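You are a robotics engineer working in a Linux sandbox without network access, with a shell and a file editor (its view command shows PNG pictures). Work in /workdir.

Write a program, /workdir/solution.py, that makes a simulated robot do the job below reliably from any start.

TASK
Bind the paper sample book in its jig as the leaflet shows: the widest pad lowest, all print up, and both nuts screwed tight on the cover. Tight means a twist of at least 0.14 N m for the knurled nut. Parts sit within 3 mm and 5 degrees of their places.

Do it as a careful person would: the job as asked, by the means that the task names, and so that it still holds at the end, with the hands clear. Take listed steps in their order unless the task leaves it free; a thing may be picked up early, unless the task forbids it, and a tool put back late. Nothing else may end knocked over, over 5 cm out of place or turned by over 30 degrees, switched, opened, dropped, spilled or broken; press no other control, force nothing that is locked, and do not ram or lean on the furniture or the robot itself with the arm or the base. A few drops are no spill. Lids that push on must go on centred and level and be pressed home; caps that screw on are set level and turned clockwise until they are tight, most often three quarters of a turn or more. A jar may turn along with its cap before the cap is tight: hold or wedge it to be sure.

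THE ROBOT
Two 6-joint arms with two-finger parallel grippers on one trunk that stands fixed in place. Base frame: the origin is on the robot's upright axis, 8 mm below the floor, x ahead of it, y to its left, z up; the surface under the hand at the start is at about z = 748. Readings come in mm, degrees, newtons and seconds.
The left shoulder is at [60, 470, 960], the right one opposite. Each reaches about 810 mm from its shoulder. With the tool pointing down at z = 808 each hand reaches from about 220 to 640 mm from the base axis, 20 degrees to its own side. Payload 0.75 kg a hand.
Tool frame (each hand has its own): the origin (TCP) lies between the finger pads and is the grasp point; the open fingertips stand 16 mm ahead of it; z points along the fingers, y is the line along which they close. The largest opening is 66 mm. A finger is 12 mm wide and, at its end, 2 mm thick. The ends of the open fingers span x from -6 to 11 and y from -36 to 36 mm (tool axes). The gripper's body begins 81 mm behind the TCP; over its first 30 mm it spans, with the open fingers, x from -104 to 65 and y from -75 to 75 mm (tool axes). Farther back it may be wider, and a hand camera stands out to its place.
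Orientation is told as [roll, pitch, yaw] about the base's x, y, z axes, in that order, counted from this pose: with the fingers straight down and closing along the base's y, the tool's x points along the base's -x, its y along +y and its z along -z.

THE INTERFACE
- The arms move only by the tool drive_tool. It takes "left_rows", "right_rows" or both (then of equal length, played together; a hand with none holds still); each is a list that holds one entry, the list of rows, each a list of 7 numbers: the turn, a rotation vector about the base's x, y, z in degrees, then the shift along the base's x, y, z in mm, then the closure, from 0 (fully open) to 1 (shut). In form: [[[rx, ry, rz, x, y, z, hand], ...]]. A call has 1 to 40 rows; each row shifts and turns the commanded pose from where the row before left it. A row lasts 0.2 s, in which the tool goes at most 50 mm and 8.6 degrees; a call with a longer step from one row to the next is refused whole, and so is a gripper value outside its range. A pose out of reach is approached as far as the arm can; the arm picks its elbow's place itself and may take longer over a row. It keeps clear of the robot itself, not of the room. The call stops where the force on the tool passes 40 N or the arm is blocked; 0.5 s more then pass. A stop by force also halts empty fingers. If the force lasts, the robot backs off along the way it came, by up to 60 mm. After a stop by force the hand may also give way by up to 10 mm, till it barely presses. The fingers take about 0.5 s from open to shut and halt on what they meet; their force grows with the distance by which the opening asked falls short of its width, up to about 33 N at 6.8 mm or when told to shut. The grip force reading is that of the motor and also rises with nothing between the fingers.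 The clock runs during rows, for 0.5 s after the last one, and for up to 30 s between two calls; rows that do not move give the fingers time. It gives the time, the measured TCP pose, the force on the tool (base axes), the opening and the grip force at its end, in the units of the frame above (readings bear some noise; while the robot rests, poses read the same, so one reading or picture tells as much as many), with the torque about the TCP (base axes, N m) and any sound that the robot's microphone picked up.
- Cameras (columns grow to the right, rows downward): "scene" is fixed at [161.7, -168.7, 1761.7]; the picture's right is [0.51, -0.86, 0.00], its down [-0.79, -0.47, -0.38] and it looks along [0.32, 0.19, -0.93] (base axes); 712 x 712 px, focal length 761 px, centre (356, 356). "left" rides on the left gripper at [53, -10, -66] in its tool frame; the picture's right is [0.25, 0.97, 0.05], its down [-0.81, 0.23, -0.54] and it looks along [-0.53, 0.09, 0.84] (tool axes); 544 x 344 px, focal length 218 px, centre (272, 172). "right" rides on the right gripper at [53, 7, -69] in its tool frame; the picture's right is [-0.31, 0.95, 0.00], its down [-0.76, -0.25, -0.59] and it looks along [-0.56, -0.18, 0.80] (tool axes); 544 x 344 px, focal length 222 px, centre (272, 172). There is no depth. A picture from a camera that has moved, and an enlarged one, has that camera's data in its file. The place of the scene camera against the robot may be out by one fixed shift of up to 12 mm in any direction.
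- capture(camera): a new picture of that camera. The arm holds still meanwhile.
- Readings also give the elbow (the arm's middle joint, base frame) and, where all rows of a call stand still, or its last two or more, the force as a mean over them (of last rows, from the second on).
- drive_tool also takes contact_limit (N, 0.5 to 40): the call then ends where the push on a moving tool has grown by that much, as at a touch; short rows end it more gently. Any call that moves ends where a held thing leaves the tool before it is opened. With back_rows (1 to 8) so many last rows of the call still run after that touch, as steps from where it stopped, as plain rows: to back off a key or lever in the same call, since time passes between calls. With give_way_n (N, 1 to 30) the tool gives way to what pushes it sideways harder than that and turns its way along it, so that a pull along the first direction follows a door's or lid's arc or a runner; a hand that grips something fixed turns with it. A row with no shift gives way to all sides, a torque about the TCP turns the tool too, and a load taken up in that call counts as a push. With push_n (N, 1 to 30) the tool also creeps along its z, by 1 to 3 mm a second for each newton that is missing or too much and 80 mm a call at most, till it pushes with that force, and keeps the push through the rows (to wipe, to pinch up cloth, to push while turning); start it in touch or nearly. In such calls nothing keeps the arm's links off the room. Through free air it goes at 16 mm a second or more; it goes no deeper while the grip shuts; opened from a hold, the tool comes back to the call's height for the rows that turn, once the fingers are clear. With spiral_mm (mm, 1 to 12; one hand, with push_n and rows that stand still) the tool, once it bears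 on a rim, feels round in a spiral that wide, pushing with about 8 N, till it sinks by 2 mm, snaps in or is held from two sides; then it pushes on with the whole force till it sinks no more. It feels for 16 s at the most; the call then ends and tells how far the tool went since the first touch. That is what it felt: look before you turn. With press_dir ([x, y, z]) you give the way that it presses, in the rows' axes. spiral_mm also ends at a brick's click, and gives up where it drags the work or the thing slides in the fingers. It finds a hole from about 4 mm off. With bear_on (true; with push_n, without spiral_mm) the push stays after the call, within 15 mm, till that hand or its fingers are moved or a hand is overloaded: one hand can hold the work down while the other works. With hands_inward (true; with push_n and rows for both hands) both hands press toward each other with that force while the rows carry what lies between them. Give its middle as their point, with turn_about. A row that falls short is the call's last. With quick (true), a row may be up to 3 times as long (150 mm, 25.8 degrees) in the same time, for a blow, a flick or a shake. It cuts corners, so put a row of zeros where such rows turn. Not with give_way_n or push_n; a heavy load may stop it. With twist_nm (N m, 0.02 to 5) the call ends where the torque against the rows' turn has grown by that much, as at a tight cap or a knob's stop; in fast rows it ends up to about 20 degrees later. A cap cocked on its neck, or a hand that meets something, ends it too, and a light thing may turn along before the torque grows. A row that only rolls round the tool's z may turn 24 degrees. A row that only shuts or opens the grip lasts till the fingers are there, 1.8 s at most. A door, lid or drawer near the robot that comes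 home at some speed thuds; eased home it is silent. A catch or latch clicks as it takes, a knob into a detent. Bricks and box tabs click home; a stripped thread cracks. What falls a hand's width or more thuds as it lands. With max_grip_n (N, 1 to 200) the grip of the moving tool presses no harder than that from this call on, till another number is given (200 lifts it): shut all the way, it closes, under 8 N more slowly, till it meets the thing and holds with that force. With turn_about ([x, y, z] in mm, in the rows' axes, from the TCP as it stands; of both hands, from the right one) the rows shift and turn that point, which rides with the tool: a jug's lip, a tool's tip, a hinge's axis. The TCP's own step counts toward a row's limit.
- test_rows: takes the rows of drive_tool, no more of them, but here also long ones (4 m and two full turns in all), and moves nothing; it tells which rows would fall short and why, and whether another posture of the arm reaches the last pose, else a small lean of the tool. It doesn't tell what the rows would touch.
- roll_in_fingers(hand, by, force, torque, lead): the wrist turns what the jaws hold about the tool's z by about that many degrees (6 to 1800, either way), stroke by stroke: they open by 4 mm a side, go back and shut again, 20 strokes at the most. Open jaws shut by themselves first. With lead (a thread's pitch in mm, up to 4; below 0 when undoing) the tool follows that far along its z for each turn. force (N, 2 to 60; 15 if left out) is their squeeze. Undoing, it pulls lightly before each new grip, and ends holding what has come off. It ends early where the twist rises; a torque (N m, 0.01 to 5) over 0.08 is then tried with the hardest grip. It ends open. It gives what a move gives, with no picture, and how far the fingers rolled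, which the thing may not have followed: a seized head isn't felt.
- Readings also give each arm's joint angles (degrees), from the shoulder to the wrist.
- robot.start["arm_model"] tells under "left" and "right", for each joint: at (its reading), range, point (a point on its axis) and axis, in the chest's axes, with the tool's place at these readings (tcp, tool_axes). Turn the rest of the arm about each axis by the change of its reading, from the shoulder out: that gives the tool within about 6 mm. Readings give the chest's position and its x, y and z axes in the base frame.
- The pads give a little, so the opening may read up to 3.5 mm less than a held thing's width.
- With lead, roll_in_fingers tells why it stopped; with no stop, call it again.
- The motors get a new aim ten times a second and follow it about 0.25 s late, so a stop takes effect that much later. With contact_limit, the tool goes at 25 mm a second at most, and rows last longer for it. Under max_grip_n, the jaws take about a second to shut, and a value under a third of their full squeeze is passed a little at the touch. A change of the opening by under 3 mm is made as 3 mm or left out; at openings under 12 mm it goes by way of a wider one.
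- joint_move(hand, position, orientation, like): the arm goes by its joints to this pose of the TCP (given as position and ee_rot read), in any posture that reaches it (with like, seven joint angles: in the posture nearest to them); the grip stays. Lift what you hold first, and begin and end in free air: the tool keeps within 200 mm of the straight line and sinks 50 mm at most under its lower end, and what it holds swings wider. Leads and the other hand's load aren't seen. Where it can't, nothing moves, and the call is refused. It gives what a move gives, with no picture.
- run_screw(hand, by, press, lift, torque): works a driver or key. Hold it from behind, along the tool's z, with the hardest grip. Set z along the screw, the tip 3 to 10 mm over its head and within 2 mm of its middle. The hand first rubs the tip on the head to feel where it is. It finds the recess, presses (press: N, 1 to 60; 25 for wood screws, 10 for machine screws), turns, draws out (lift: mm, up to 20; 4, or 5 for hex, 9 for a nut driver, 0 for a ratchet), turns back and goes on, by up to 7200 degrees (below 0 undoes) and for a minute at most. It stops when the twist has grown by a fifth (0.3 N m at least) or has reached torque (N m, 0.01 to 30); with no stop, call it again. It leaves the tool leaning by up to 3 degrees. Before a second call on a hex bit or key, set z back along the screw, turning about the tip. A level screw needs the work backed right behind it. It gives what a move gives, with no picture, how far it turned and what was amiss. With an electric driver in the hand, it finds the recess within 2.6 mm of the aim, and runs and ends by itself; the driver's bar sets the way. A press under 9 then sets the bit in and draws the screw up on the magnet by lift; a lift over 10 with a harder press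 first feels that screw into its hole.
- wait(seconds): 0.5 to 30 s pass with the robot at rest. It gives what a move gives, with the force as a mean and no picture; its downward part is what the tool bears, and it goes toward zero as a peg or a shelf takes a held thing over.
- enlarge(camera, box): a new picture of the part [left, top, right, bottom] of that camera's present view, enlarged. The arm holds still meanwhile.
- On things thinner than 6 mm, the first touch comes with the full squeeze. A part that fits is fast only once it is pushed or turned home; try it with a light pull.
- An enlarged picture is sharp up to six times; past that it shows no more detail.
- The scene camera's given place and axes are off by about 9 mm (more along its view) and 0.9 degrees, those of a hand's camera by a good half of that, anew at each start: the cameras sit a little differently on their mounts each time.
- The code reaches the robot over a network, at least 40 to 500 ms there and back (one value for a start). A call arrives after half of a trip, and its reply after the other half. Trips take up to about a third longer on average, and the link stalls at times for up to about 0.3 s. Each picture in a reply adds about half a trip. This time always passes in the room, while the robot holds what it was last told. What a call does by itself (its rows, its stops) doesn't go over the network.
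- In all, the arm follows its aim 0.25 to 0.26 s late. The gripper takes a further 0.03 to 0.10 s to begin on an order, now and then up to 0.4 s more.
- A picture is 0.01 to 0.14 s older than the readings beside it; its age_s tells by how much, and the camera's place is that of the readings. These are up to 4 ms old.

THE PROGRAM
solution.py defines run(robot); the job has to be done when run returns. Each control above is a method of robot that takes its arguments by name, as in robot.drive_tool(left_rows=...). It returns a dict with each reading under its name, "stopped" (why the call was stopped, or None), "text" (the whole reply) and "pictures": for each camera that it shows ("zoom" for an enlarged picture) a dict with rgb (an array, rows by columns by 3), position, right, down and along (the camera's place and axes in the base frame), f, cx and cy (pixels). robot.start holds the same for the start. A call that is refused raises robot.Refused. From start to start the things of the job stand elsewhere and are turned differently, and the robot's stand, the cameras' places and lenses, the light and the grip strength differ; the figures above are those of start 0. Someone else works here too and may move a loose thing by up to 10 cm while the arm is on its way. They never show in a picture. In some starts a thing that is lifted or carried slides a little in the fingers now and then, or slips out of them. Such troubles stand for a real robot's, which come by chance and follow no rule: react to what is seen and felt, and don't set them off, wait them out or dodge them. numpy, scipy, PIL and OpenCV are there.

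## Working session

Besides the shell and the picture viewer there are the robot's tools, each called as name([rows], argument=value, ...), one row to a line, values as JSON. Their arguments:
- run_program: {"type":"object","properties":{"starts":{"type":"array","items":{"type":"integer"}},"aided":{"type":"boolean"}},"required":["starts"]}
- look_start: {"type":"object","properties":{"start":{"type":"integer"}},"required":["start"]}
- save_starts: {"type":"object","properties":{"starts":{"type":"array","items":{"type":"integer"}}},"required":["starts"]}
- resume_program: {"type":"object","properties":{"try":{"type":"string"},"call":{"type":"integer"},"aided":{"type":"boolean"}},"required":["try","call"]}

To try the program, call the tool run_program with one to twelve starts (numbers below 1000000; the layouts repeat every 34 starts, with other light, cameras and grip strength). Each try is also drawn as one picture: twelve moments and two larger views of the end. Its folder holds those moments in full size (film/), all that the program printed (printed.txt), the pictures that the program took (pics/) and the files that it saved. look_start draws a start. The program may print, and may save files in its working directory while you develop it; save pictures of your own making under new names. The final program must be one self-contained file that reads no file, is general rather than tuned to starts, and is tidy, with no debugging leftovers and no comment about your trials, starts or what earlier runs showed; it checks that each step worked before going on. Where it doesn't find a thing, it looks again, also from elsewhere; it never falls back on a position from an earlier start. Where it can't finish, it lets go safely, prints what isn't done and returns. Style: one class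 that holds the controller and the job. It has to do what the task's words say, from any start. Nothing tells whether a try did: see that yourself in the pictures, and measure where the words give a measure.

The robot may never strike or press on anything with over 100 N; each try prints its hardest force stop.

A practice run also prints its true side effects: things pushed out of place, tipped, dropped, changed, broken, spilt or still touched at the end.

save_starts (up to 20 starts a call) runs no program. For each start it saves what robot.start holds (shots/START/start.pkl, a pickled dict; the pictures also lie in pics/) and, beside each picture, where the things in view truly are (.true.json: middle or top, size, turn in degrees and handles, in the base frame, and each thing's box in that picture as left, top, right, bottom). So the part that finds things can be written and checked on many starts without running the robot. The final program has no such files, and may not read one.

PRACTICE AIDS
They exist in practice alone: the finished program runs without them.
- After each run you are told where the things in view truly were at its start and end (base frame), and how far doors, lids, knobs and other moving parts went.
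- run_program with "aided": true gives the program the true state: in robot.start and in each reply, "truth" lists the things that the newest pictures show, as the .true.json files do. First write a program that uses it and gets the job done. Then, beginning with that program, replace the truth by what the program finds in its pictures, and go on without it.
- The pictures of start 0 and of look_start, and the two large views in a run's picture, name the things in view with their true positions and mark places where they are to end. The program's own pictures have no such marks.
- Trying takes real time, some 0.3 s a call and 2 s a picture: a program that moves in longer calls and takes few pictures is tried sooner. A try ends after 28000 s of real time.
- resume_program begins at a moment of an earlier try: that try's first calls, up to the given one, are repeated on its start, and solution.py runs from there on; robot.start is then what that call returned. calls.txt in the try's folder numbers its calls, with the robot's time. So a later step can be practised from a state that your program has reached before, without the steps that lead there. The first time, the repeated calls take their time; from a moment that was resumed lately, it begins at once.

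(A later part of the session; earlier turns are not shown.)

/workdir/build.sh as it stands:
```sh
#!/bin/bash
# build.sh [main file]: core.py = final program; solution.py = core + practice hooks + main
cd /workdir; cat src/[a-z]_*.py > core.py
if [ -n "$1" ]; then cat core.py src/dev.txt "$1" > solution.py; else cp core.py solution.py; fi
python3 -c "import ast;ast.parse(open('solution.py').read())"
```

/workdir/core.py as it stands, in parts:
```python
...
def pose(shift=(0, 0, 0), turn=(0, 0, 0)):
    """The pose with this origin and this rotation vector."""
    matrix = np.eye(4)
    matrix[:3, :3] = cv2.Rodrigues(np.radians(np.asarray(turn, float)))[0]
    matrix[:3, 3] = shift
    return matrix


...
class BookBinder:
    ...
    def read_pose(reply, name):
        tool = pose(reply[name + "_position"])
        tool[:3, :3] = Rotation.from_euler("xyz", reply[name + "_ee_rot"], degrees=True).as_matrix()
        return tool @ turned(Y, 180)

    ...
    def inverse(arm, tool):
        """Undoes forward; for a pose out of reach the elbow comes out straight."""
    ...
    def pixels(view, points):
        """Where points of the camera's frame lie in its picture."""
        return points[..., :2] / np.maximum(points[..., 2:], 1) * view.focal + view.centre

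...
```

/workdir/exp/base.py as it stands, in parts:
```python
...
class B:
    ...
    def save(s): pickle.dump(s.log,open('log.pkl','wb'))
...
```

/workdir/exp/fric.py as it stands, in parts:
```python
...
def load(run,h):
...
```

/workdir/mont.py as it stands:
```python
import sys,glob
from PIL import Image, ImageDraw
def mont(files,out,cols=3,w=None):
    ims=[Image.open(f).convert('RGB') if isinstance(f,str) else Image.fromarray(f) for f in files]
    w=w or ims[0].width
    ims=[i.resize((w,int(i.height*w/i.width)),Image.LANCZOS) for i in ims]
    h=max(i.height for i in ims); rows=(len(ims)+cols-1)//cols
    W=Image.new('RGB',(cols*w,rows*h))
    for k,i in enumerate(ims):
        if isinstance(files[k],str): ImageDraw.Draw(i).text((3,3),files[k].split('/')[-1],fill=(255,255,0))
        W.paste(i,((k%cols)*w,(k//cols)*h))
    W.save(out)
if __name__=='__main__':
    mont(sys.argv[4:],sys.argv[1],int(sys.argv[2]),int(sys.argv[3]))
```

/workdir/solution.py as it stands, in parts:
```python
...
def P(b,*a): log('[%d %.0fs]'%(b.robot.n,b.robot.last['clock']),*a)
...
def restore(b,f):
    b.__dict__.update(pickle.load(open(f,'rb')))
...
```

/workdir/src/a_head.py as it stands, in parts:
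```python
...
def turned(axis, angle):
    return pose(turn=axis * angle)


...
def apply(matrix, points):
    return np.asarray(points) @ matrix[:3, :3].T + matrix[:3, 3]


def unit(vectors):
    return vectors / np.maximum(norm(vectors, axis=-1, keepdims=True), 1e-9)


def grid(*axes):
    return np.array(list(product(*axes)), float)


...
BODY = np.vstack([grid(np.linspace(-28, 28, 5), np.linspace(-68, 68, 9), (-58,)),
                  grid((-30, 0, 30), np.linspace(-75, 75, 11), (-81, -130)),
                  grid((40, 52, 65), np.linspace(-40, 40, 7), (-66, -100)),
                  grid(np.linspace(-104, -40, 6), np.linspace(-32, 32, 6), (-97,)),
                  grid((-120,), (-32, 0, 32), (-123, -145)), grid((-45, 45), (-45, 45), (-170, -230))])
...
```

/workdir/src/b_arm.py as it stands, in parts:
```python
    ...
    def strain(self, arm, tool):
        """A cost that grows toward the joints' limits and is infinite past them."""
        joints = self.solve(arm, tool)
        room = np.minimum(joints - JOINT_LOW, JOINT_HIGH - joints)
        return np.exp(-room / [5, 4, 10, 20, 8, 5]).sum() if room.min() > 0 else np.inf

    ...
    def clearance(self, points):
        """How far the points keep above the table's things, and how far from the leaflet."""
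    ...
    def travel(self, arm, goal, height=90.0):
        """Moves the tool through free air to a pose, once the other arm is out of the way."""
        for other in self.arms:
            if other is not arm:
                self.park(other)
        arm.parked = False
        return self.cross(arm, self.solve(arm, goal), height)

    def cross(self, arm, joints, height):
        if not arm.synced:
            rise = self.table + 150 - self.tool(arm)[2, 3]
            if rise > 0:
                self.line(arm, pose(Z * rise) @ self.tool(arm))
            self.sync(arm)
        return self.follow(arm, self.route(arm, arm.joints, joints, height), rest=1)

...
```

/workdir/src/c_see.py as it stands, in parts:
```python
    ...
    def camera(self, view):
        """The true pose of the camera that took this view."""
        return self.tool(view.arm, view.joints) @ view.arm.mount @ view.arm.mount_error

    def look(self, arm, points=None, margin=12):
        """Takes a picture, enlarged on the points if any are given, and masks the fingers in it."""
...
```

```bash
cd /workdir; ls runs/014_start7 | head -80; ls runs/014_start7/film; tail -70 runs/014_start7/log.txt | cut -c1-200
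```

```text
calls.txt
f0089_21_view_book.jpg
f0094_22_<genexpr>.jpg
f0094_23_<genexpr>.jpg
f0094_24_<genexpr>.jpg
f0094_25_<genexpr>.jpg
f0094_26_<genexpr>.jpg
f0094_27_<genexpr>.jpg
f0097_28_pick.jpg
f0104_29_<genexpr>.jpg
f0104_30_<genexpr>.jpg
f0104_31_<genexpr>.jpg
f0104_32_<genexpr>.jpg
f0104_33_<genexpr>.jpg
f0104_34_<genexpr>.jpg
f0107_35_pick.jpg
f0109_36_pick.jpg
f0113_37_check_held.jpg
f0115_38_check_held.jpg
f0127_39_check_held.jpg
f0136_42_view_book.jpg
f0136_43_add.jpg
f0141_44_<genexpr>.jpg
f0141_45_<genexpr>.jpg
f0141_46_<genexpr>.jpg
f0141_47_<genexpr>.jpg
f0141_48_<genexpr>.jpg
f0141_49_<genexpr>.jpg
f0144_50_pick.jpg
f0146_51_pick.jpg
f0150_52_check_held.jpg
f0152_53_check_held.jpg
f0160_54_check_held.jpg
f0160_55_check_held.jpg
f0162_56_check_held.jpg
f0162_57_check_held.jpg
f0174_58_check_held.jpg
f0174_59_check_held.jpg
f0182_61_sight_jig.jpg
f0183_62_view_book.jpg
f0183_63_add.jpg
film
film.png
log.txt
map0083.png
pics
printed.txt
rec.pkl
solution.py
state0089.pkl
state0136.pkl
00_0s.png
01_23s.png
02_44s.png
03_63s.png
04_84s.png
05_105s.png
06_144s.png
07_170s.png
08_206s.png
09_243s.png
10_285s.png
11_320s.png
[119 229s]      holes [2.19 1.53 1.9  2.18 1.65 3.06] lag [-0.    1.68  0.39  0.3  -0.16 -0.15] settle
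[120 231s]      holes [-0.67  1.23  1.34 -0.67  1.25  1.59] lag [ 0.22  1.71  0.57 -0.18 -0.5   0.16] settle
[121 232s]      holes [-0.91 -0.68 -0.78 -0.91 -0.71 -0.89] lag [-0.16  1.66  0.9  -0.05 -0.7  -0.13] settle
[122 233s]      holes [-1.94  0.01  2.51 -1.95 -0.04  1.65] lag [-0.08  3.3   0.83 -0.1  -0.09 -0.09] settle
[123 234s]      holes [ 0.06 -0.84  2.73  0.06 -1.03  2.23] lag [-0.13  1.68  0.45 -0.1   0.46 -0.1 ] settle
[124 236s]      holes [0.39 0.4  2.81 0.39 0.31 2.67] lag [ 0.28  1.66  0.54 -0.16  0.13  0.04] settle
[125 237s]      holes [0.2  0.2  2.51 0.2  0.1  2.37] lag [ 0.26  1.65  0.67 -0.28 -0.59  0.11] settle
[126 239s]      holes [-1.54 -0.25 -9.2  -1.54 -0.15 -9.12] lag [ 0.12  0.25  0.66  0.03 -0.2  -0.05] line
[127 239s]   fit 39 check_held share 0.71 hits 66 moved [ 0.08 -0.    0.58  0.05  0.9   0.07]
[127 239s] ENGAGED True
[128 241s]      holes [ -0.34   0.02 -49.8   -0.34  -0.08 -50.04] lag [ 0.14  0.34 -0.22 -0.15  0.75  0.13] line
[136 251s]   fit 42 view_book share 0.80 hits 90 moved [-0.53  0.01  0.   -0.   -0.   -0.23]
[136 251s] BOARD [-0.53  0.01  0.   -0.   -0.   -0.23]
[136 251s]   fit 43 add share 0.94 hits 262 moved [-0.53 -0.31  1.41 -1.34 -0.01 -0.54]
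[136 251s] ADDED blue
[141 259s]   fit 44 <genexpr> share 1.00 hits 196 moved [ 0.62 -0.54  7.18  0.63  0.13 -0.75]
[141 259s]   fit 45 <genexpr> share 1.00 hits 196 moved [ 0.62 -0.54  7.18  0.63  0.13 -0.75]
[141 259s]   fit 46 <genexpr> share 1.00 hits 196 moved [ 0.62 -0.54  7.18  0.63  0.13 -0.75]
[141 259s]   fit 47 <genexpr> share 1.00 hits 196 moved [ 0.62 -0.54  7.18  0.63  0.13 -0.75]
[141 259s]   fit 48 <genexpr> share 1.00 hits 276 moved [ 0.01 -0.   -0.02 -0.05 -0.   -0.  ]
[141 259s]   fit 49 <genexpr> share 0.72 hits 199 moved [ 0.01  0.01  0.01  0.01  0.01 -0.01]
[141 259s] PLAN green [386.43 264.72 751.36   0.31   0.6   99.25] left lean 20 e 18 flip 0 cost 1.10 direct
[144 268s]   fit 50 pick share 0.99 hits 136 moved [-0.38  0.1   0.19 -0.09  0.11 -0.06]
[146 270s]   fit 51 pick share 0.99 hits 123 moved [ 0.1  -0.13 -0.29 -0.03 -0.01 -0.03]
[150 275s]   fit 52 check_held share 0.91 hits 99 moved [-0.12  0.03 -0.15 -0.29  0.35  0.37]
[150 275s] PICK green True 47.6 [-0.21  0.03  1.02 -0.4   0.34  0.3 ]
[151 282s]      holes [-1.24 -0.97 15.21 -1.25 -1.58 14.55] lag [ 0.17  0.07  0.54 -0.41 -0.14  0.13] cross
[152 282s]   fit 53 check_held share 0.71 hits 78 moved [ 0.79 -0.53  0.77 -0.29  0.25 -0.27]
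[153 283s]      holes [-0.69 -0.16  7.52 -0.69 -0.68  7.14] lag [ 0.32  0.31  0.03 -0.19  0.2   0.11] line
[154 285s]      holes [-1.07 -0.53  2.66 -1.08 -0.43  2.27] lag [ 0.    0.19  0.27 -0.34  0.12  0.19] line
[155 286s]      holes [-0.25 -0.92  2.14 -0.26 -1.18  1.55] lag [-0.06  1.69  0.63 -0.02  0.22  0.18] settle
[156 287s]      holes [0.8  0.56 2.39 0.8  0.37 2.33] lag [ 0.26  1.7   0.47 -0.15  0.02 -0.01] settle
[157 288s]      holes [-0.84 -0.54  1.9  -0.84 -0.68  1.51] lag [ 0.35  1.68  0.68 -0.37 -0.31  0.15] settle
[158 290s]      holes [-0.34  0.15  2.24 -0.34  0.14  2.01] lag [-0.07  1.69  0.47 -0.05  0.26  0.02] settle
[159 291s]      holes [ 2.67  2.82 -0.27  2.66  3.12  1.34] lag [ 0.31 -0.34  0.78 -0.07 -0.45  0.08] line
[160 291s]   fit 54 check_held share 0.64 hits 70 moved [-0.35  0.31  0.6   1.41 -0.03  0.26]
[160 291s]   fit 55 check_held share 0.65 hits 71 moved [-0.33  0.26  0.45  1.37  0.41  0.17]
[161 293s]      holes [ 2.38  2.8  17.49  2.38  3.12 17.76] lag [ 0.15  3.26  0.66 -0.1  -0.02  0.07] line
[162 293s]   fit 56 check_held share 0.67 hits 73 moved [-0.3   0.18 -0.92 -2.04  0.84  0.5 ]
[162 293s]   fit 57 check_held share 0.64 hits 70 moved [-0.44  0.13 -0.63 -2.33  0.41  0.5 ]
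[163 294s]      holes [ 0.34  1.02 11.36  0.34  1.17 11.09] lag [ 0.28  3.28 -0.34 -0.64  0.48  0.56] line
[164 296s]      holes [ 1.03 -1.37  1.73  1.03 -1.54  2.23] lag [0.25 0.3  0.   0.02 0.19 0.12] line
[165 298s]      holes [-0.44  0.54  1.84 -0.44  0.47  2.14] lag [ 0.34  1.69  0.53 -0.    0.17 -0.03] settle
[166 299s]      holes [ 0.66 -0.03  1.74  0.66 -0.1   2.04] lag [-0.03  1.81  0.33 -0.08 -0.05 -0.01] settle
[167 300s]      holes [0.19 0.45 1.73 0.19 0.38 2.21] lag [ 0.28  1.71  0.52 -0.04 -0.57 -0.07] settle
[168 301s]      holes [-0.71 -0.91  1.66 -0.71 -1.26  1.8 ] lag [ 0.07  1.69  0.54  0.02 -0.15 -0.24] settle
[169 302s]      holes [ 0.35 -0.52  1.99  0.35 -0.9   1.91] lag [ 0.02  1.71  0.4  -0.11  0.35 -0.12] settle
[170 304s]      holes [0.25 0.63 2.11 0.25 0.58 2.4 ] lag [ 0.29  1.7   0.5  -0.09  0.07 -0.28] settle
[171 305s]      holes [-0.8  -0.92  1.94 -0.8  -1.13  1.69] lag [ 0.21  1.73  0.47 -0.35  0.04  0.03] settle
[172 306s]      holes [-0.77 -0.93  1.94 -0.77 -1.3   1.12] lag [ 0.08  1.72  0.41 -0.34  0.54 -0.04] settle
[173 308s]      holes [-0.46  0.35 -6.52 -0.46  0.   -6.95] lag [ 0.34  0.36  0.73 -0.5   0.54  0.24] line
[174 308s]   fit 58 check_held share 0.62 hits 68 moved [ 0.05 -0.03 -0.06  0.05  0.18 -0.02]
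[174 308s]   fit 59 check_held share 0.59 hits 64 moved [ 0.21 -0.1   0.01  0.29  0.25 -0.14]
[174 308s] ENGAGED True
[175 310s]      holes [  4.71   2.75 -24.19   4.69   2.51 -21.9 ] lag [ 0.38 -1.4  -0.17  0.11  0.65  0.11] line
[182 319s]   fit 61 sight_jig share 0.73 hits 106 moved [-0.06  0.36  0.22 -0.51 -0.21  0.08]
[183 319s]   fit 62 view_book share 0.15 hits 17 moved [ 0.13  1.01  0.   -0.    0.    0.28]
[183 319s] BOARD [-0.  0.  0.  0.  0. -0.]
[183 319s]   fit 63 add share 0.22 hits 61 moved [-0.42  2.48  5.11 -0.39  2.66 -0.28]
Traceback (most recent call last):
  File "solution.py", line 1095, in run
    try: main(b)
         ~~~~^^^
  File "solution.py", line 1122, in main
    b.add(k); P(b,'ADDED',k); dump(b)
    ~~~~~^^^
  File "solution.py", line 1008, in add
    raise RuntimeError("not seated")
RuntimeError: not seated
[183 319s] end cpu 19
```

View /workdir/runs/014_start7/film.png

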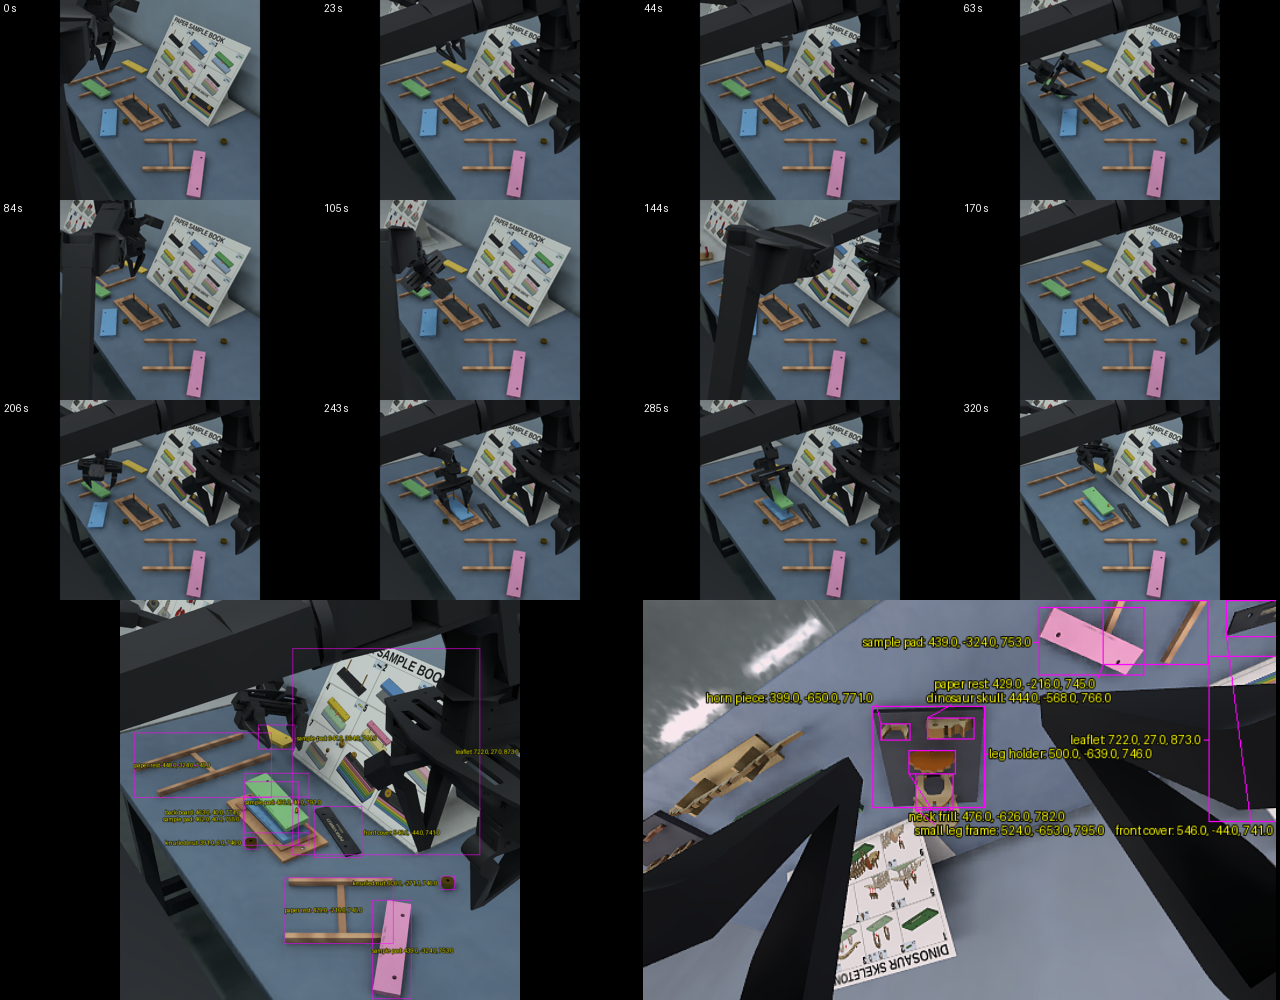

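```bash
cd /workdir; R=runs/014_start7; python3 mont.py pics/a.png 2 900 $R/f0150_52* $R/f0152_53* $R/f0160_54* $R/f0174_58*; python3 mont.py pics/b.png 1 1800 $R/f0136_43* $R/f0183_63*
```

```text
(no output)
```

View /workdir/pics/a.png

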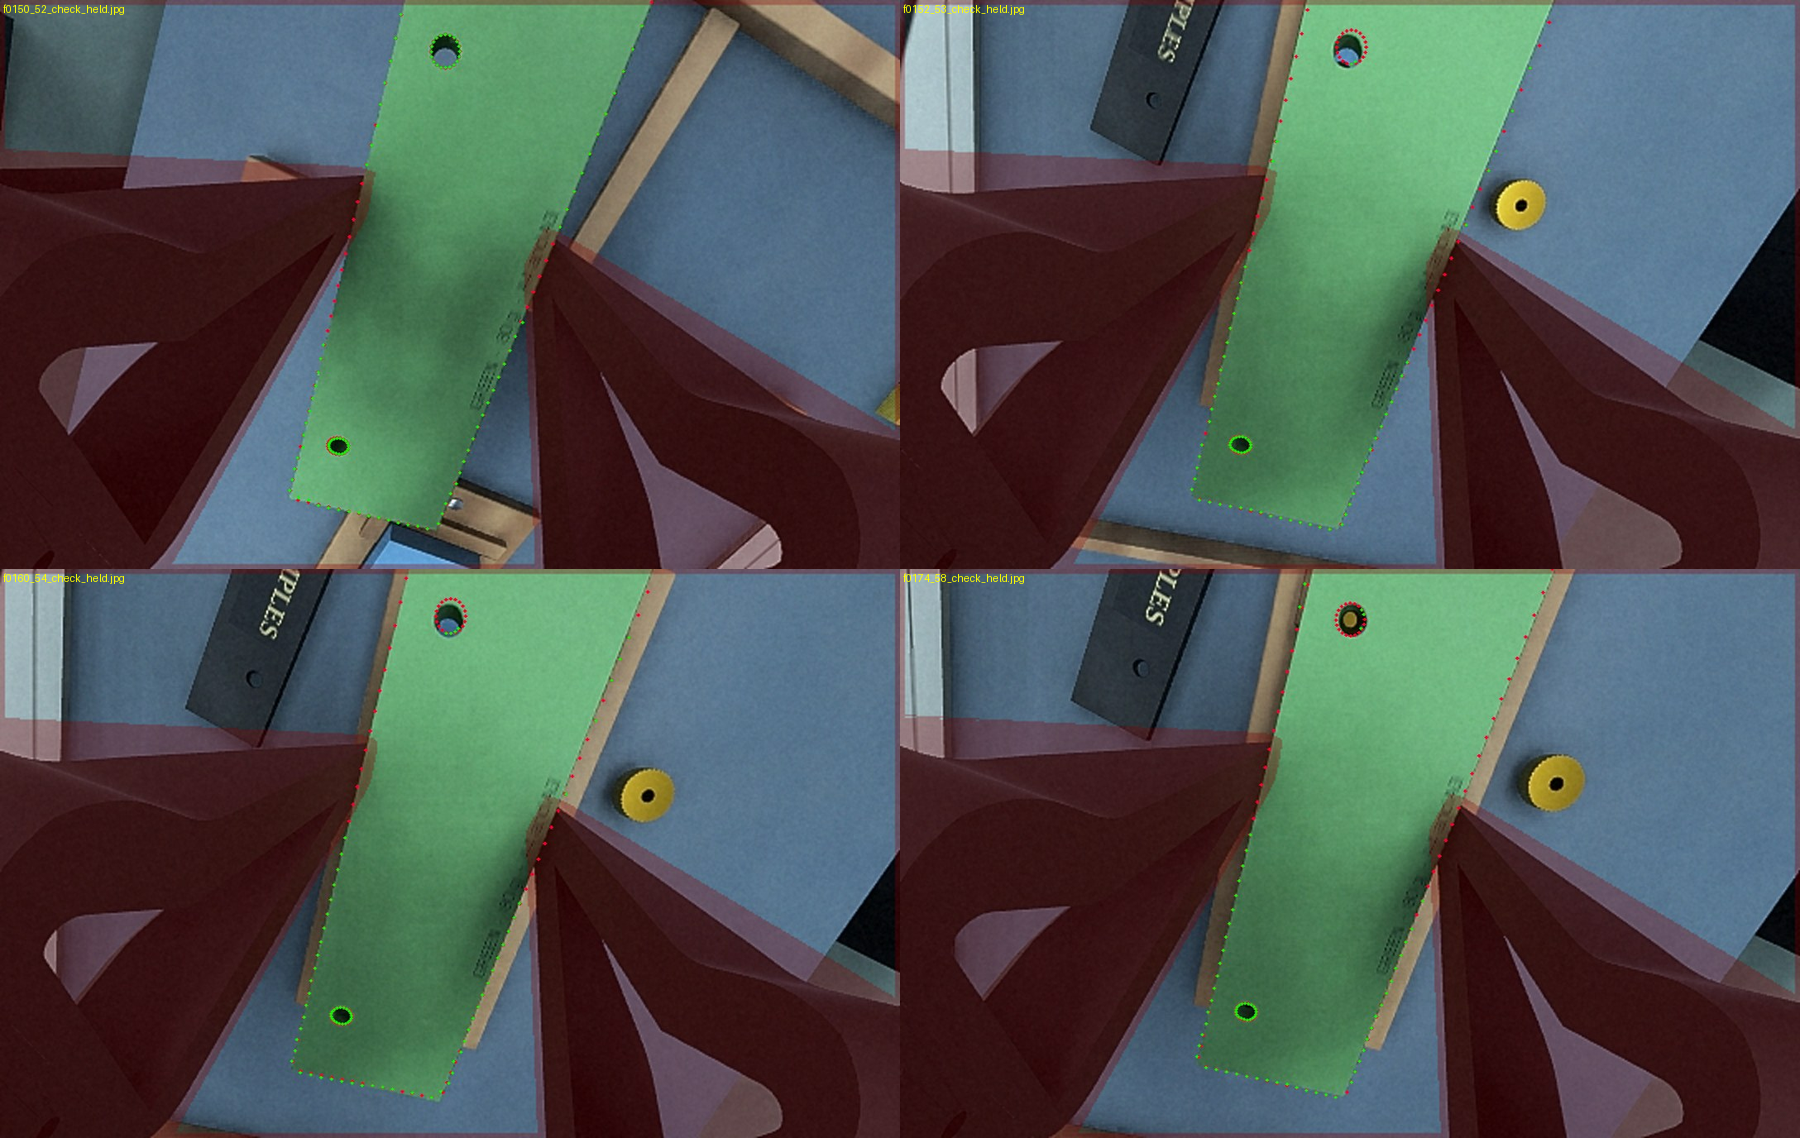

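View /workdir/pics/b.png

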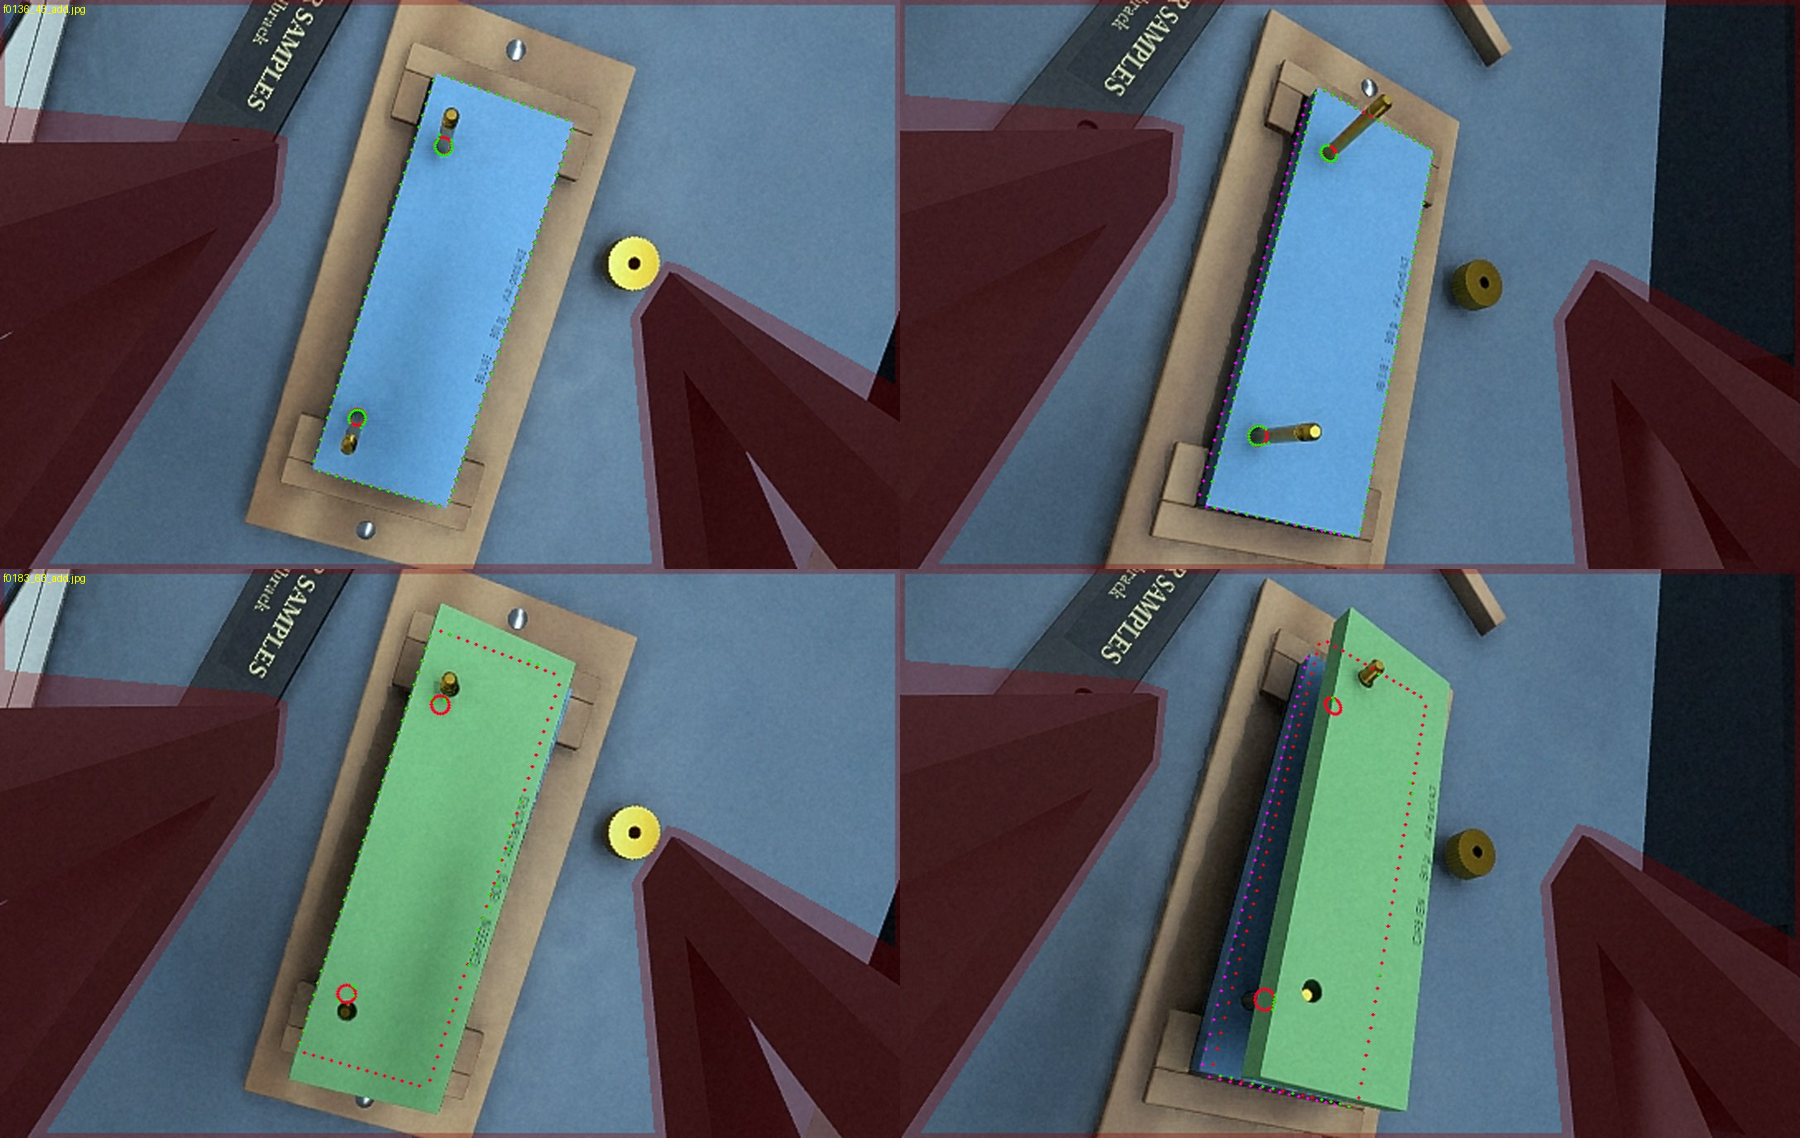

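```bash
cd /workdir; cat runs/014_start7/printed.txt | cut -c1-300 | head -30; cat > exp/jit.py <<'E'
import pickle,sys,numpy as np
sys.path.insert(0,'/workdir')
from core import *
np.set_printoptions(precision=2,suppress=True,linewidth=220)
R=pickle.load(open(sys.argv[1]+'/rec.pkl','rb'))
a=Record(name=sys.argv[2],side=-1 if sys.argv[2]=='left' else 1); a.shoulder=np.array([60.,-470*a.side,960])
B=BookBinder; T=None; q0=c0=None
for i,(n,k,r) in enumerate(R):
    if n=='joint_move' and k['hand']==a.name:
        T=B.read_pose({'a_position':k['position'],'a_ee_rot':k['orientation']},'a')
    elif n=='drive_tool' and a.name+'_rows' in k and T is not None:
        for row in k[a.name+'_rows'][0]:
            p=T[:3,3]+row[3:6]; T=pose(turn=row[:3])@T; T[:3,3]=p
    else: continue
    q=B.inverse(a,B.read_pose(r,a.name)); c=B.inverse(a,T)
    if int(sys.argv[3])<=i<=int(sys.argv[4]): print(i,len(k[a.name+'_rows'][0]),'dc',c-c0,'dq',q-q0,'lag',q-c,'F',r[a.name+'_force'],r[a.name+'_torque'])
    q0,c0=q,c
E
python3 exp/jit.py runs/014_start7 left 114 128;python3 exp/jit.py runs/014_start7 left 151 177; cat exp/fric.py | head -60; ls runs
```

```text
EXC RuntimeError('not seated')
114 33 dc [-12.57  18.09 -37.55  17.76  10.85 191.34] dq [-12.58  15.71 -38.12  18.18  11.66 190.57] lag [-0.01  0.37  0.45  0.11  0.03 -0.41] F [-2.7, 2.7, 1.5] [0.03, 0.05, -0.01]
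116 2 dc [ 0.14 -3.35  3.35  0.29 -3.82 -1.43] dq [ 0.03 -0.44  2.8   0.32 -3.33 -0.83] lag [-0.12  3.28 -0.1   0.13  0.52  0.19] F [10.9, -10.9, -3.0] [0.16, 0.1, 0.01]
117 3 dc [ 0.16  0.02  0.46 -0.09 -1.19  0.03] dq [ 0.1  -0.06  0.57  0.01 -1.13 -0.17] lag [-0.18  3.19  0.02  0.23  0.58 -0.01] F [8.3, -8.7, -2.7] [0.09, 0.2, 0.01]
118 3 dc [-0.29  1.52 -0.34 -0.06 -0.27  0.11] dq [-0.06  0.04 -0.08  0.01 -0.09 -0.06] lag [ 0.05  1.71  0.28  0.31  0.75 -0.18] F [-5.2, 6.0, -1.3] [0.04, -0.02, 0.0]
119 3 dc [ 0.09  0.03 -0.08 -0.03 -0.03  0.02] dq [ 0.03 -0.01  0.03 -0.03 -0.95  0.05] lag [-0.    1.68  0.39  0.3  -0.16 -0.15] F [3.1, -2.9, -1.3] [0.08, 0.06, 0.02]
120 3 dc [-0.36 -0.01 -0.1   0.33  0.82 -0.4 ] dq [-0.14  0.02  0.08 -0.15  0.48 -0.09] lag [ 0.22  1.71  0.57 -0.18 -0.5   0.16] F [0.4, -0.5, -1.4] [-0.09, -0.17, 0.06]
121 3 dc [ 0.53  0.02  0.15 -0.22 -0.06  0.4 ] dq [ 0.15 -0.03  0.48 -0.08 -0.26  0.11] lag [-0.16  1.66  0.9  -0.05 -0.7  -0.13] F [7.9, -6.6, -0.5] [0.12, 0.12, -0.05]
122 3 dc [-0.12 -1.61 -0.62 -0.25  0.39  0.13] dq [-0.04  0.03 -0.7  -0.29  1.01  0.17] lag [-0.08  3.3   0.83 -0.1  -0.09 -0.09] F [-0.4, 0.3, -4.3] [-0.05, 0.01, 0.01]
123 3 dc [ 0.23  1.59  0.39  0.08 -0.76  0.06] dq [ 0.18 -0.03  0.01  0.07 -0.2   0.05] lag [-0.13  1.68  0.45 -0.1   0.46 -0.1 ] F [-2.0, 2.8, -1.3] [0.08, 0.17, -0.03]
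124 3 dc [-0.45 -0.03 -0.02  0.01 -0.05 -0.16] dq [-0.04 -0.04  0.08 -0.05 -0.38 -0.01] lag [ 0.28  1.66  0.54 -0.16  0.13  0.04] F [3.6, -3.7, -0.5] [0.11, 0.14, -0.01]
125 3 dc [ 0.02 -0.04  0.02  0.13  0.62 -0.09] dq [-0.   -0.05  0.16  0.01 -0.11 -0.02] lag [ 0.26  1.65  0.67 -0.28 -0.59  0.11] F [6.8, -7.4, -0.5] [0.1, 0.09, 0.0]
126 7 dc [-0.09  2.15  0.86  0.2  -1.74 -0.31] dq [-0.23  0.75  0.85  0.51 -1.35 -0.47] lag [ 0.12  0.25  0.66  0.03 -0.2  -0.05] F [-6.1, 5.9, 1.5] [-0.19, -0.17, 0.07]
128 8 dc [-0.18  3.64  2.03  1.36 -6.09 -1.72] dq [-0.16  3.72  1.14  1.19 -5.15 -1.54] lag [ 0.14  0.34 -0.22 -0.15  0.75  0.13] F [-5.0, 2.0, 4.7] [0.3, 0.26, -0.06]
151 28 dc [  4.77  20.62 -38.21  32.1   -7.32 158.4 ] dq [  4.83  18.14 -38.26  31.61  -7.61 158.59] lag [ 0.17  0.07  0.54 -0.41 -0.14  0.13] F [0.1, -0.6, 2.1] [0.06, 0.03, -0.05]
153 2 dc [-0.33  0.37  1.13  0.33 -1.84 -0.49] dq [-0.18  0.6   0.61  0.55 -1.5  -0.51] lag [ 0.32  0.31  0.03 -0.19  0.2   0.11] F [1.7, -2.2, 1.9] [0.14, 0.15, -0.06]
154 4 dc [ 0.35  0.37  0.26  0.17 -0.82  0.01] dq [ 0.03  0.26  0.51  0.02 -0.9   0.09] lag [ 0.    0.19  0.27 -0.34  0.12  0.19] F [1.2, -2.0, 1.8] [0.17, 0.12, -0.1]
155 3 dc [ 0.24 -1.5  -0.23 -0.58 -0.37  0.02] dq [ 0.19 -0.    0.12 -0.25 -0.27  0.01] lag [-0.06  1.69  0.63 -0.02  0.22  0.18] F [-2.6, 2.6, -0.8] [-0.05, -0.07, 0.08]
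156 3 dc [-0.32 -0.    0.1   0.18 -0.23  0.08] dq [-0.    0.02 -0.06  0.04 -0.43 -0.11] lag [ 0.26  1.7   0.47 -0.15  0.02 -0.01] F [3.7, -3.8, -0.5] [0.09, 0.2, -0.09]
157 3 dc [-0.2   0.01 -0.1   0.36  0.75 -0.2 ] dq [-0.12 -0.02  0.11  0.14  0.42 -0.03] lag [ 0.35  1.68  0.68 -0.37 -0.31  0.15] F [-1.5, 2.0, -2.0] [-0.11, -0.21, 0.07]
158 3 dc [ 0.43 -0.01  0.14 -0.38 -0.74  0.19] dq [ 0.02  0.   -0.06 -0.06 -0.17  0.06] lag [-0.07  1.69  0.47 -0.05  0.26  0.02] F [0.5, -0.4, -0.5] [0.12, 0.04, -0.02]
159 6 dc [-0.47  2.37 -0.38  0.78 -0.5  -0.65] dq [-0.09  0.34 -0.07  0.76 -1.2  -0.6 ] lag [ 0.31 -0.34  0.78 -0.07 -0.45  0.08] F [-8.5, 6.9, 5.8] [-0.24, -0.23, 0.09]
161 4 dc [ 0.25 -4.87 -0.83 -0.76  1.88  0.96] dq [ 0.09 -1.27 -0.95 -0.8   2.3   0.95] lag [ 0.15  3.26  0.66 -0.1  -0.02  0.07] F [0.0, -0.3, -4.3] [-0.11, -0.1, 0.06]
163 2 dc [-0.13 -0.24  2.54  0.94 -1.84 -1.71] dq [-0.   -0.23  1.55  0.39 -1.34 -1.22] lag [ 0.28  3.28 -0.34 -0.64  0.48  0.56] F [10.9, -9.7, -3.1] [0.18, 0.12, -0.07]
164 7 dc [ 0.04  3.53  0.58  0.39 -0.98 -0.57] dq [ 0.01  0.55  0.91  1.05 -1.27 -1.  ] lag [0.25 0.3  0.   0.02 0.19 0.12] F [2.0, -2.4, 2.0] [0.15, 0.15, -0.05]
165 3 dc [-0.22 -1.45 -0.43 -0.28 -0.23  0.1 ] dq [-0.13 -0.05  0.1  -0.3  -0.26 -0.05] lag [ 0.34  1.69  0.53 -0.    0.17 -0.03] F [-0.4, -0.2, -0.8] [0.04, 0.22, -0.08]
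166 3 dc [ 0.5  -0.04  0.08  0.03  0.22  0.14] dq [ 0.13  0.07 -0.12 -0.05  0.    0.16] lag [-0.03  1.81  0.33 -0.08 -0.05 -0.01] F [3.3, -3.0, -1.1] [0.03, 0.02, -0.02]
167 3 dc [-0.41  0.06 -0.11  0.1   0.47 -0.13] dq [-0.1  -0.04  0.08  0.15 -0.06 -0.19] lag [ 0.28  1.71  0.52 -0.04 -0.57 -0.07] F [1.3, -1.9, -1.7] [-0.03, -0.14, 0.01]
168 3 dc [ 0.19 -0.03  0.06  0.02  0.    0.1 ] dq [-0.02 -0.05  0.07  0.07  0.43 -0.07] lag [ 0.07  1.69  0.54  0.02 -0.15 -0.24] F [-3.1, 3.9, -1.9] [-0.08, -0.17, 0.03]
169 3 dc [ 0.26 -0.03  0.12 -0.33 -0.84  0.16] dq [ 0.2  -0.01 -0.01 -0.45 -0.34  0.28] lag [ 0.02  1.71  0.4  -0.11  0.35 -0.12] F [1.5, -2.3, -1.6] [0.09, 0.19, -0.04]
170 3 dc [-0.36 -0.01 -0.04  0.06 -0.03  0.12] dq [-0.09 -0.03  0.06  0.08 -0.31 -0.04] lag [ 0.29  1.7   0.5  -0.09  0.07 -0.28] F [3.8, -3.6, -1.2] [0.1, 0.11, -0.07]
171 3 dc [ 0.07 -0.03  0.01  0.26  0.6  -0.23] dq [-0.01  0.01 -0.02 -0.    0.57  0.08] lag [ 0.21  1.73  0.47 -0.35  0.04  0.03] F [-4.1, 3.5, -0.7] [-0.1, -0.17, 0.08]
172 3 dc [ 0.28  0.01  0.06 -0.52 -0.58  0.33] dq [ 0.15  0.    0.   -0.51 -0.08  0.26] lag [ 0.08  1.72  0.41 -0.34  0.54 -0.04] F [-1.5, 2.5, -1.4] [0.03, 0.17, -0.04]
173 6 dc [-0.43  2.38 -0.56  0.73 -0.65 -0.89] dq [-0.17  1.02 -0.24  0.57 -0.66 -0.61] lag [ 0.34  0.36  0.73 -0.5   0.54  0.24] F [-8.2, 6.6, 2.4] [0.16, 0.13, -0.09]
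175 7 dc [-0.14  3.47  1.43  1.55 -3.57 -1.9 ] dq [-0.1   1.71  0.53  2.16 -3.46 -2.03] lag [ 0.38 -1.4  -0.17  0.11  0.65  0.11] F [-6.7, 6.1, 18.0] [0.08, 0.13, -0.22]
176 2 dc [0. 0. 0. 0. 0. 0.] dq [-0.05  1.65  0.21 -0.35 -0.38 -0.08] lag [ 0.33  0.25  0.04 -0.24  0.27  0.03] F [2.5, -1.9, 3.3] [0.09, 0.14, -0.03]
177 6 dc [ 0.15 -7.38 -1.69 -1.54  5.29  2.42] dq [-0.03 -4.8  -0.38 -1.42  4.39  2.21] lag [ 0.15  2.83  1.36 -0.12 -0.64 -0.18] F [-1.3, 0.7, -4.1] [-0.09, -0.19, 0.04]
import sys; sys.path.insert(0,'/workdir/exp')
from base import *
import cv2
def load(run,h):
    L=pickle.load(open(run+'/log.pkl','rb'))
    p,R=np.array(L[0][2][h+'_position']),rpy(L[0][2][h+'_ee_rot'])
    D=[]
    for i,(n,k,r) in enumerate(L):
        if n=='joint_move' and k['hand']==h: p,R=np.array(k['position']),rpy(k['orientation'])
        elif n=='drive_tool' and h+'_rows' in k:
            for row in k[h+'_rows'][0]: R=rm(row[:3])@R; p=p+row[3:6]
        else: continue
        D.append(np.r_[i,ik(h,p,R),qread(r,h),r[h+'_force'],r[h+'_torque'],r['clock'],p,r[h+'_position']])
    return np.array(D)
def plot(series,out,w=1700,hh=170,grid=1):
    W=np.full((hh*len(series),w,3),255,np.uint8)
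    for j,S in enumerate(series):
        lo=min(np.min(s) for s in S); hi=max(np.max(s) for s in S)+1e-9
        Y=lambda v:(j*hh+hh-8-(v-lo)/(hi-lo)*(hh-16))
        if (hi-lo)/grid<30:
            for y in np.arange(np.ceil(lo/grid),hi/grid)*grid: cv2.line(W,(0,int(Y(y))),(w,int(Y(y))),(210,210,210))
        cv2.line(W,(0,j*hh),(w,j*hh),0); cv2.putText(W,'%.2f..%.2f'%(lo,hi),(5,j*hh+15),0,.45,0)
        for s,c in zip(S,((0,0,255),(255,0,0),(0,150,0),(0,0,0))):
            pts=np.c_[10+np.arange(len(s))*(w-20)/len(s),Y(np.array(s))].astype(np.int32)
            cv2.polylines(W,[pts],False,c,1,cv2.LINE_AA)
    cv2.imwrite(out,W)
if __name__=='__main__':
    D=load(sys.argv[1],'right')
    plot([(D[:,1+j],D[:,7+j]) for j in range(6)]+[D[:,13:16].T],'/workdir/pics/a.png')
003_start7
004_start7
005_start7
007_start26
007_start3
008_start26
009_start26
010_start26
010_start30
011_start14
011_start30
011_start7
012_start14
012_start7
013_start14
013_start30
013_start7
014_start7
```

```bash
cd /workdir; cat > exp/m3.py <<'E'
def main(b):
    restore(b,'/workdir/runs/014_start7/state0136.pkl'); a=b.arms[0]
    for x in (55,):
        top=apply(b.board,np.array([x,17,42])*b.scale)
        best=None
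        for yaw in range(0,360,10):
          for lean in (20,30,40):
            T=pose(top,Z*yaw)@turned(X,180)@turned(Y,-lean)@pose((-5,0,-45))
            c=b.strain(a,T)+(40-lean)/20
            if min(b.clearance(apply(T,BODY)))>10 and (best is None or c<best[0]): best=(c,T,lean,yaw)
        P(b,best[0],best[2:])
        b.travel(a,best[1],70)
        v=b.look(a,apply(b.board,grid((x-8,x+8),(9,25),(14,58))*b.scale),4)
        Image.fromarray(v.rgb.astype(np.uint8)).save('post%d.png'%x)
        im=np.ascontiguousarray(cv2.resize(v.rgb.astype(np.uint8),None,fx=2,fy=2))
        L=inv(b.camera(v))@b.board; eye=inv(L)[:3,3]; out=unit(np.cross(Z,eye-np.array([x,17,0])))
        for z in range(14,58,2):
            for s in (-2.5,2.5):
                p=b.pixels(v,apply(L,(np.array([x,17,z])+s*out)*b.scale)); cv2.circle(im,(int(p[0]*2+.5),int(p[1]*2+.5)),3 if z%10==0 else 1,(255,0,0),-1)
        Image.fromarray(im).save('postm%d.png'%x)
E
./build.sh exp/m3.py; sed -n 134,139p runs/014_start7/calls.txt | cut -c1-150
```

```text
134 250.6 s drive_tool
135 250.7 s enlarge
136 251.4 s enlarge
137 255.4 s drive_tool
138 255.6 s capture
139 256.1 s enlarge
```

resume_program(try="014_start7", call=136, aided=true)

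```text
start 7: the program crashed; ended at 252 s after 0 calls; force stops 0; side effects: none; picture: runs/015_start7/film.png
truly, at the start (base frame, mm): sample pad middle [342.0, 39.0, 744.0], turned 61.0 degrees; sample pad middle [392.0, 264.0, 757.0], turned 99.0 degrees; sample pad middle [641.0, 364.0, 744.0], turned -81.0 degrees; sample pad middle [439.0, -324.0, 753.0], turned -138.0 degrees; front cover middle [546.0, -44.0, 741.0], turned 77.0 degrees; knurled nut middle [391.0, 6.0, 746.0], turned 143.0 degrees; knurled nut middle [606.0, -271.0, 746.0], turned 52.0 degrees; paper rest middle [448.0, 324.0, 745.0], turned -88.0 degrees; back board middle [462.0, 41.0, 774.0], turned -91.0 degrees; paper rest middle [429.0, -216.0, 745.0], turned -125.0 degrees; leaflet middle [722.0, 27.0, 873.0], turned -92.0 degrees
truly, at the end (base frame, mm): sample pad middle [462.0, 41.0, 756.0], turned -91.0 degrees; sample pad middle [392.0, 264.0, 757.0], turned 99.0 degrees; sample pad middle [641.0, 364.0, 744.0], turned -81.0 degrees; sample pad middle [439.0, -324.0, 753.0], turned -138.0 degrees; front cover middle [546.0, -44.0, 741.0], turned 77.0 degrees; knurled nut middle [391.0, 6.0, 746.0], turned 143.0 degrees; knurled nut middle [606.0, -271.0, 746.0], turned 52.0 degrees; back board middle [461.0, 41.0, 774.0], turned -91.0 degrees; leaflet middle [722.0, 27.0, 873.0], turned -92.0 degrees; paper rest middle [448.0, 324.0, 745.0], turned -88.0 degrees; paper rest middle [429.0, -216.0, 745.0], turned -125.0 degrees; dinosaur skull middle [444.0, -568.0, 766.0], turned -119.0 degrees; horn piece middle [399.0, -650.0, 771.0], turned -119.0 degrees; neck frill middle [476.0, -626.0, 782.0], turned -119.0 degrees; small leg frame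 middle [524.0, -653.0, 795.0], turned -119.0 degrees; leg holder middle [500.0, -639.0, 746.0], turned -119.0 degrees
Traceback (most recent call last):
  File "solution.py", line 1094, in run
    t=time.process_time(); b=BookBinder(Spy(robot))
                             ~~~~~~~~~~^^^^^^^^^^^^
  File "solution.py", line 114, in __init__
    self.arms = [self.new_arm("left", -1), self.new_arm("right", 1)]
                 ~~~~~~~~~~~~^^^^^^^^^^^^
  File "solution.py", line 126, in new_arm
    picture = start["pictures"][name]
              ~~~~~~~~~~~~~~~~~^^^^^^
KeyError: 'left'
```

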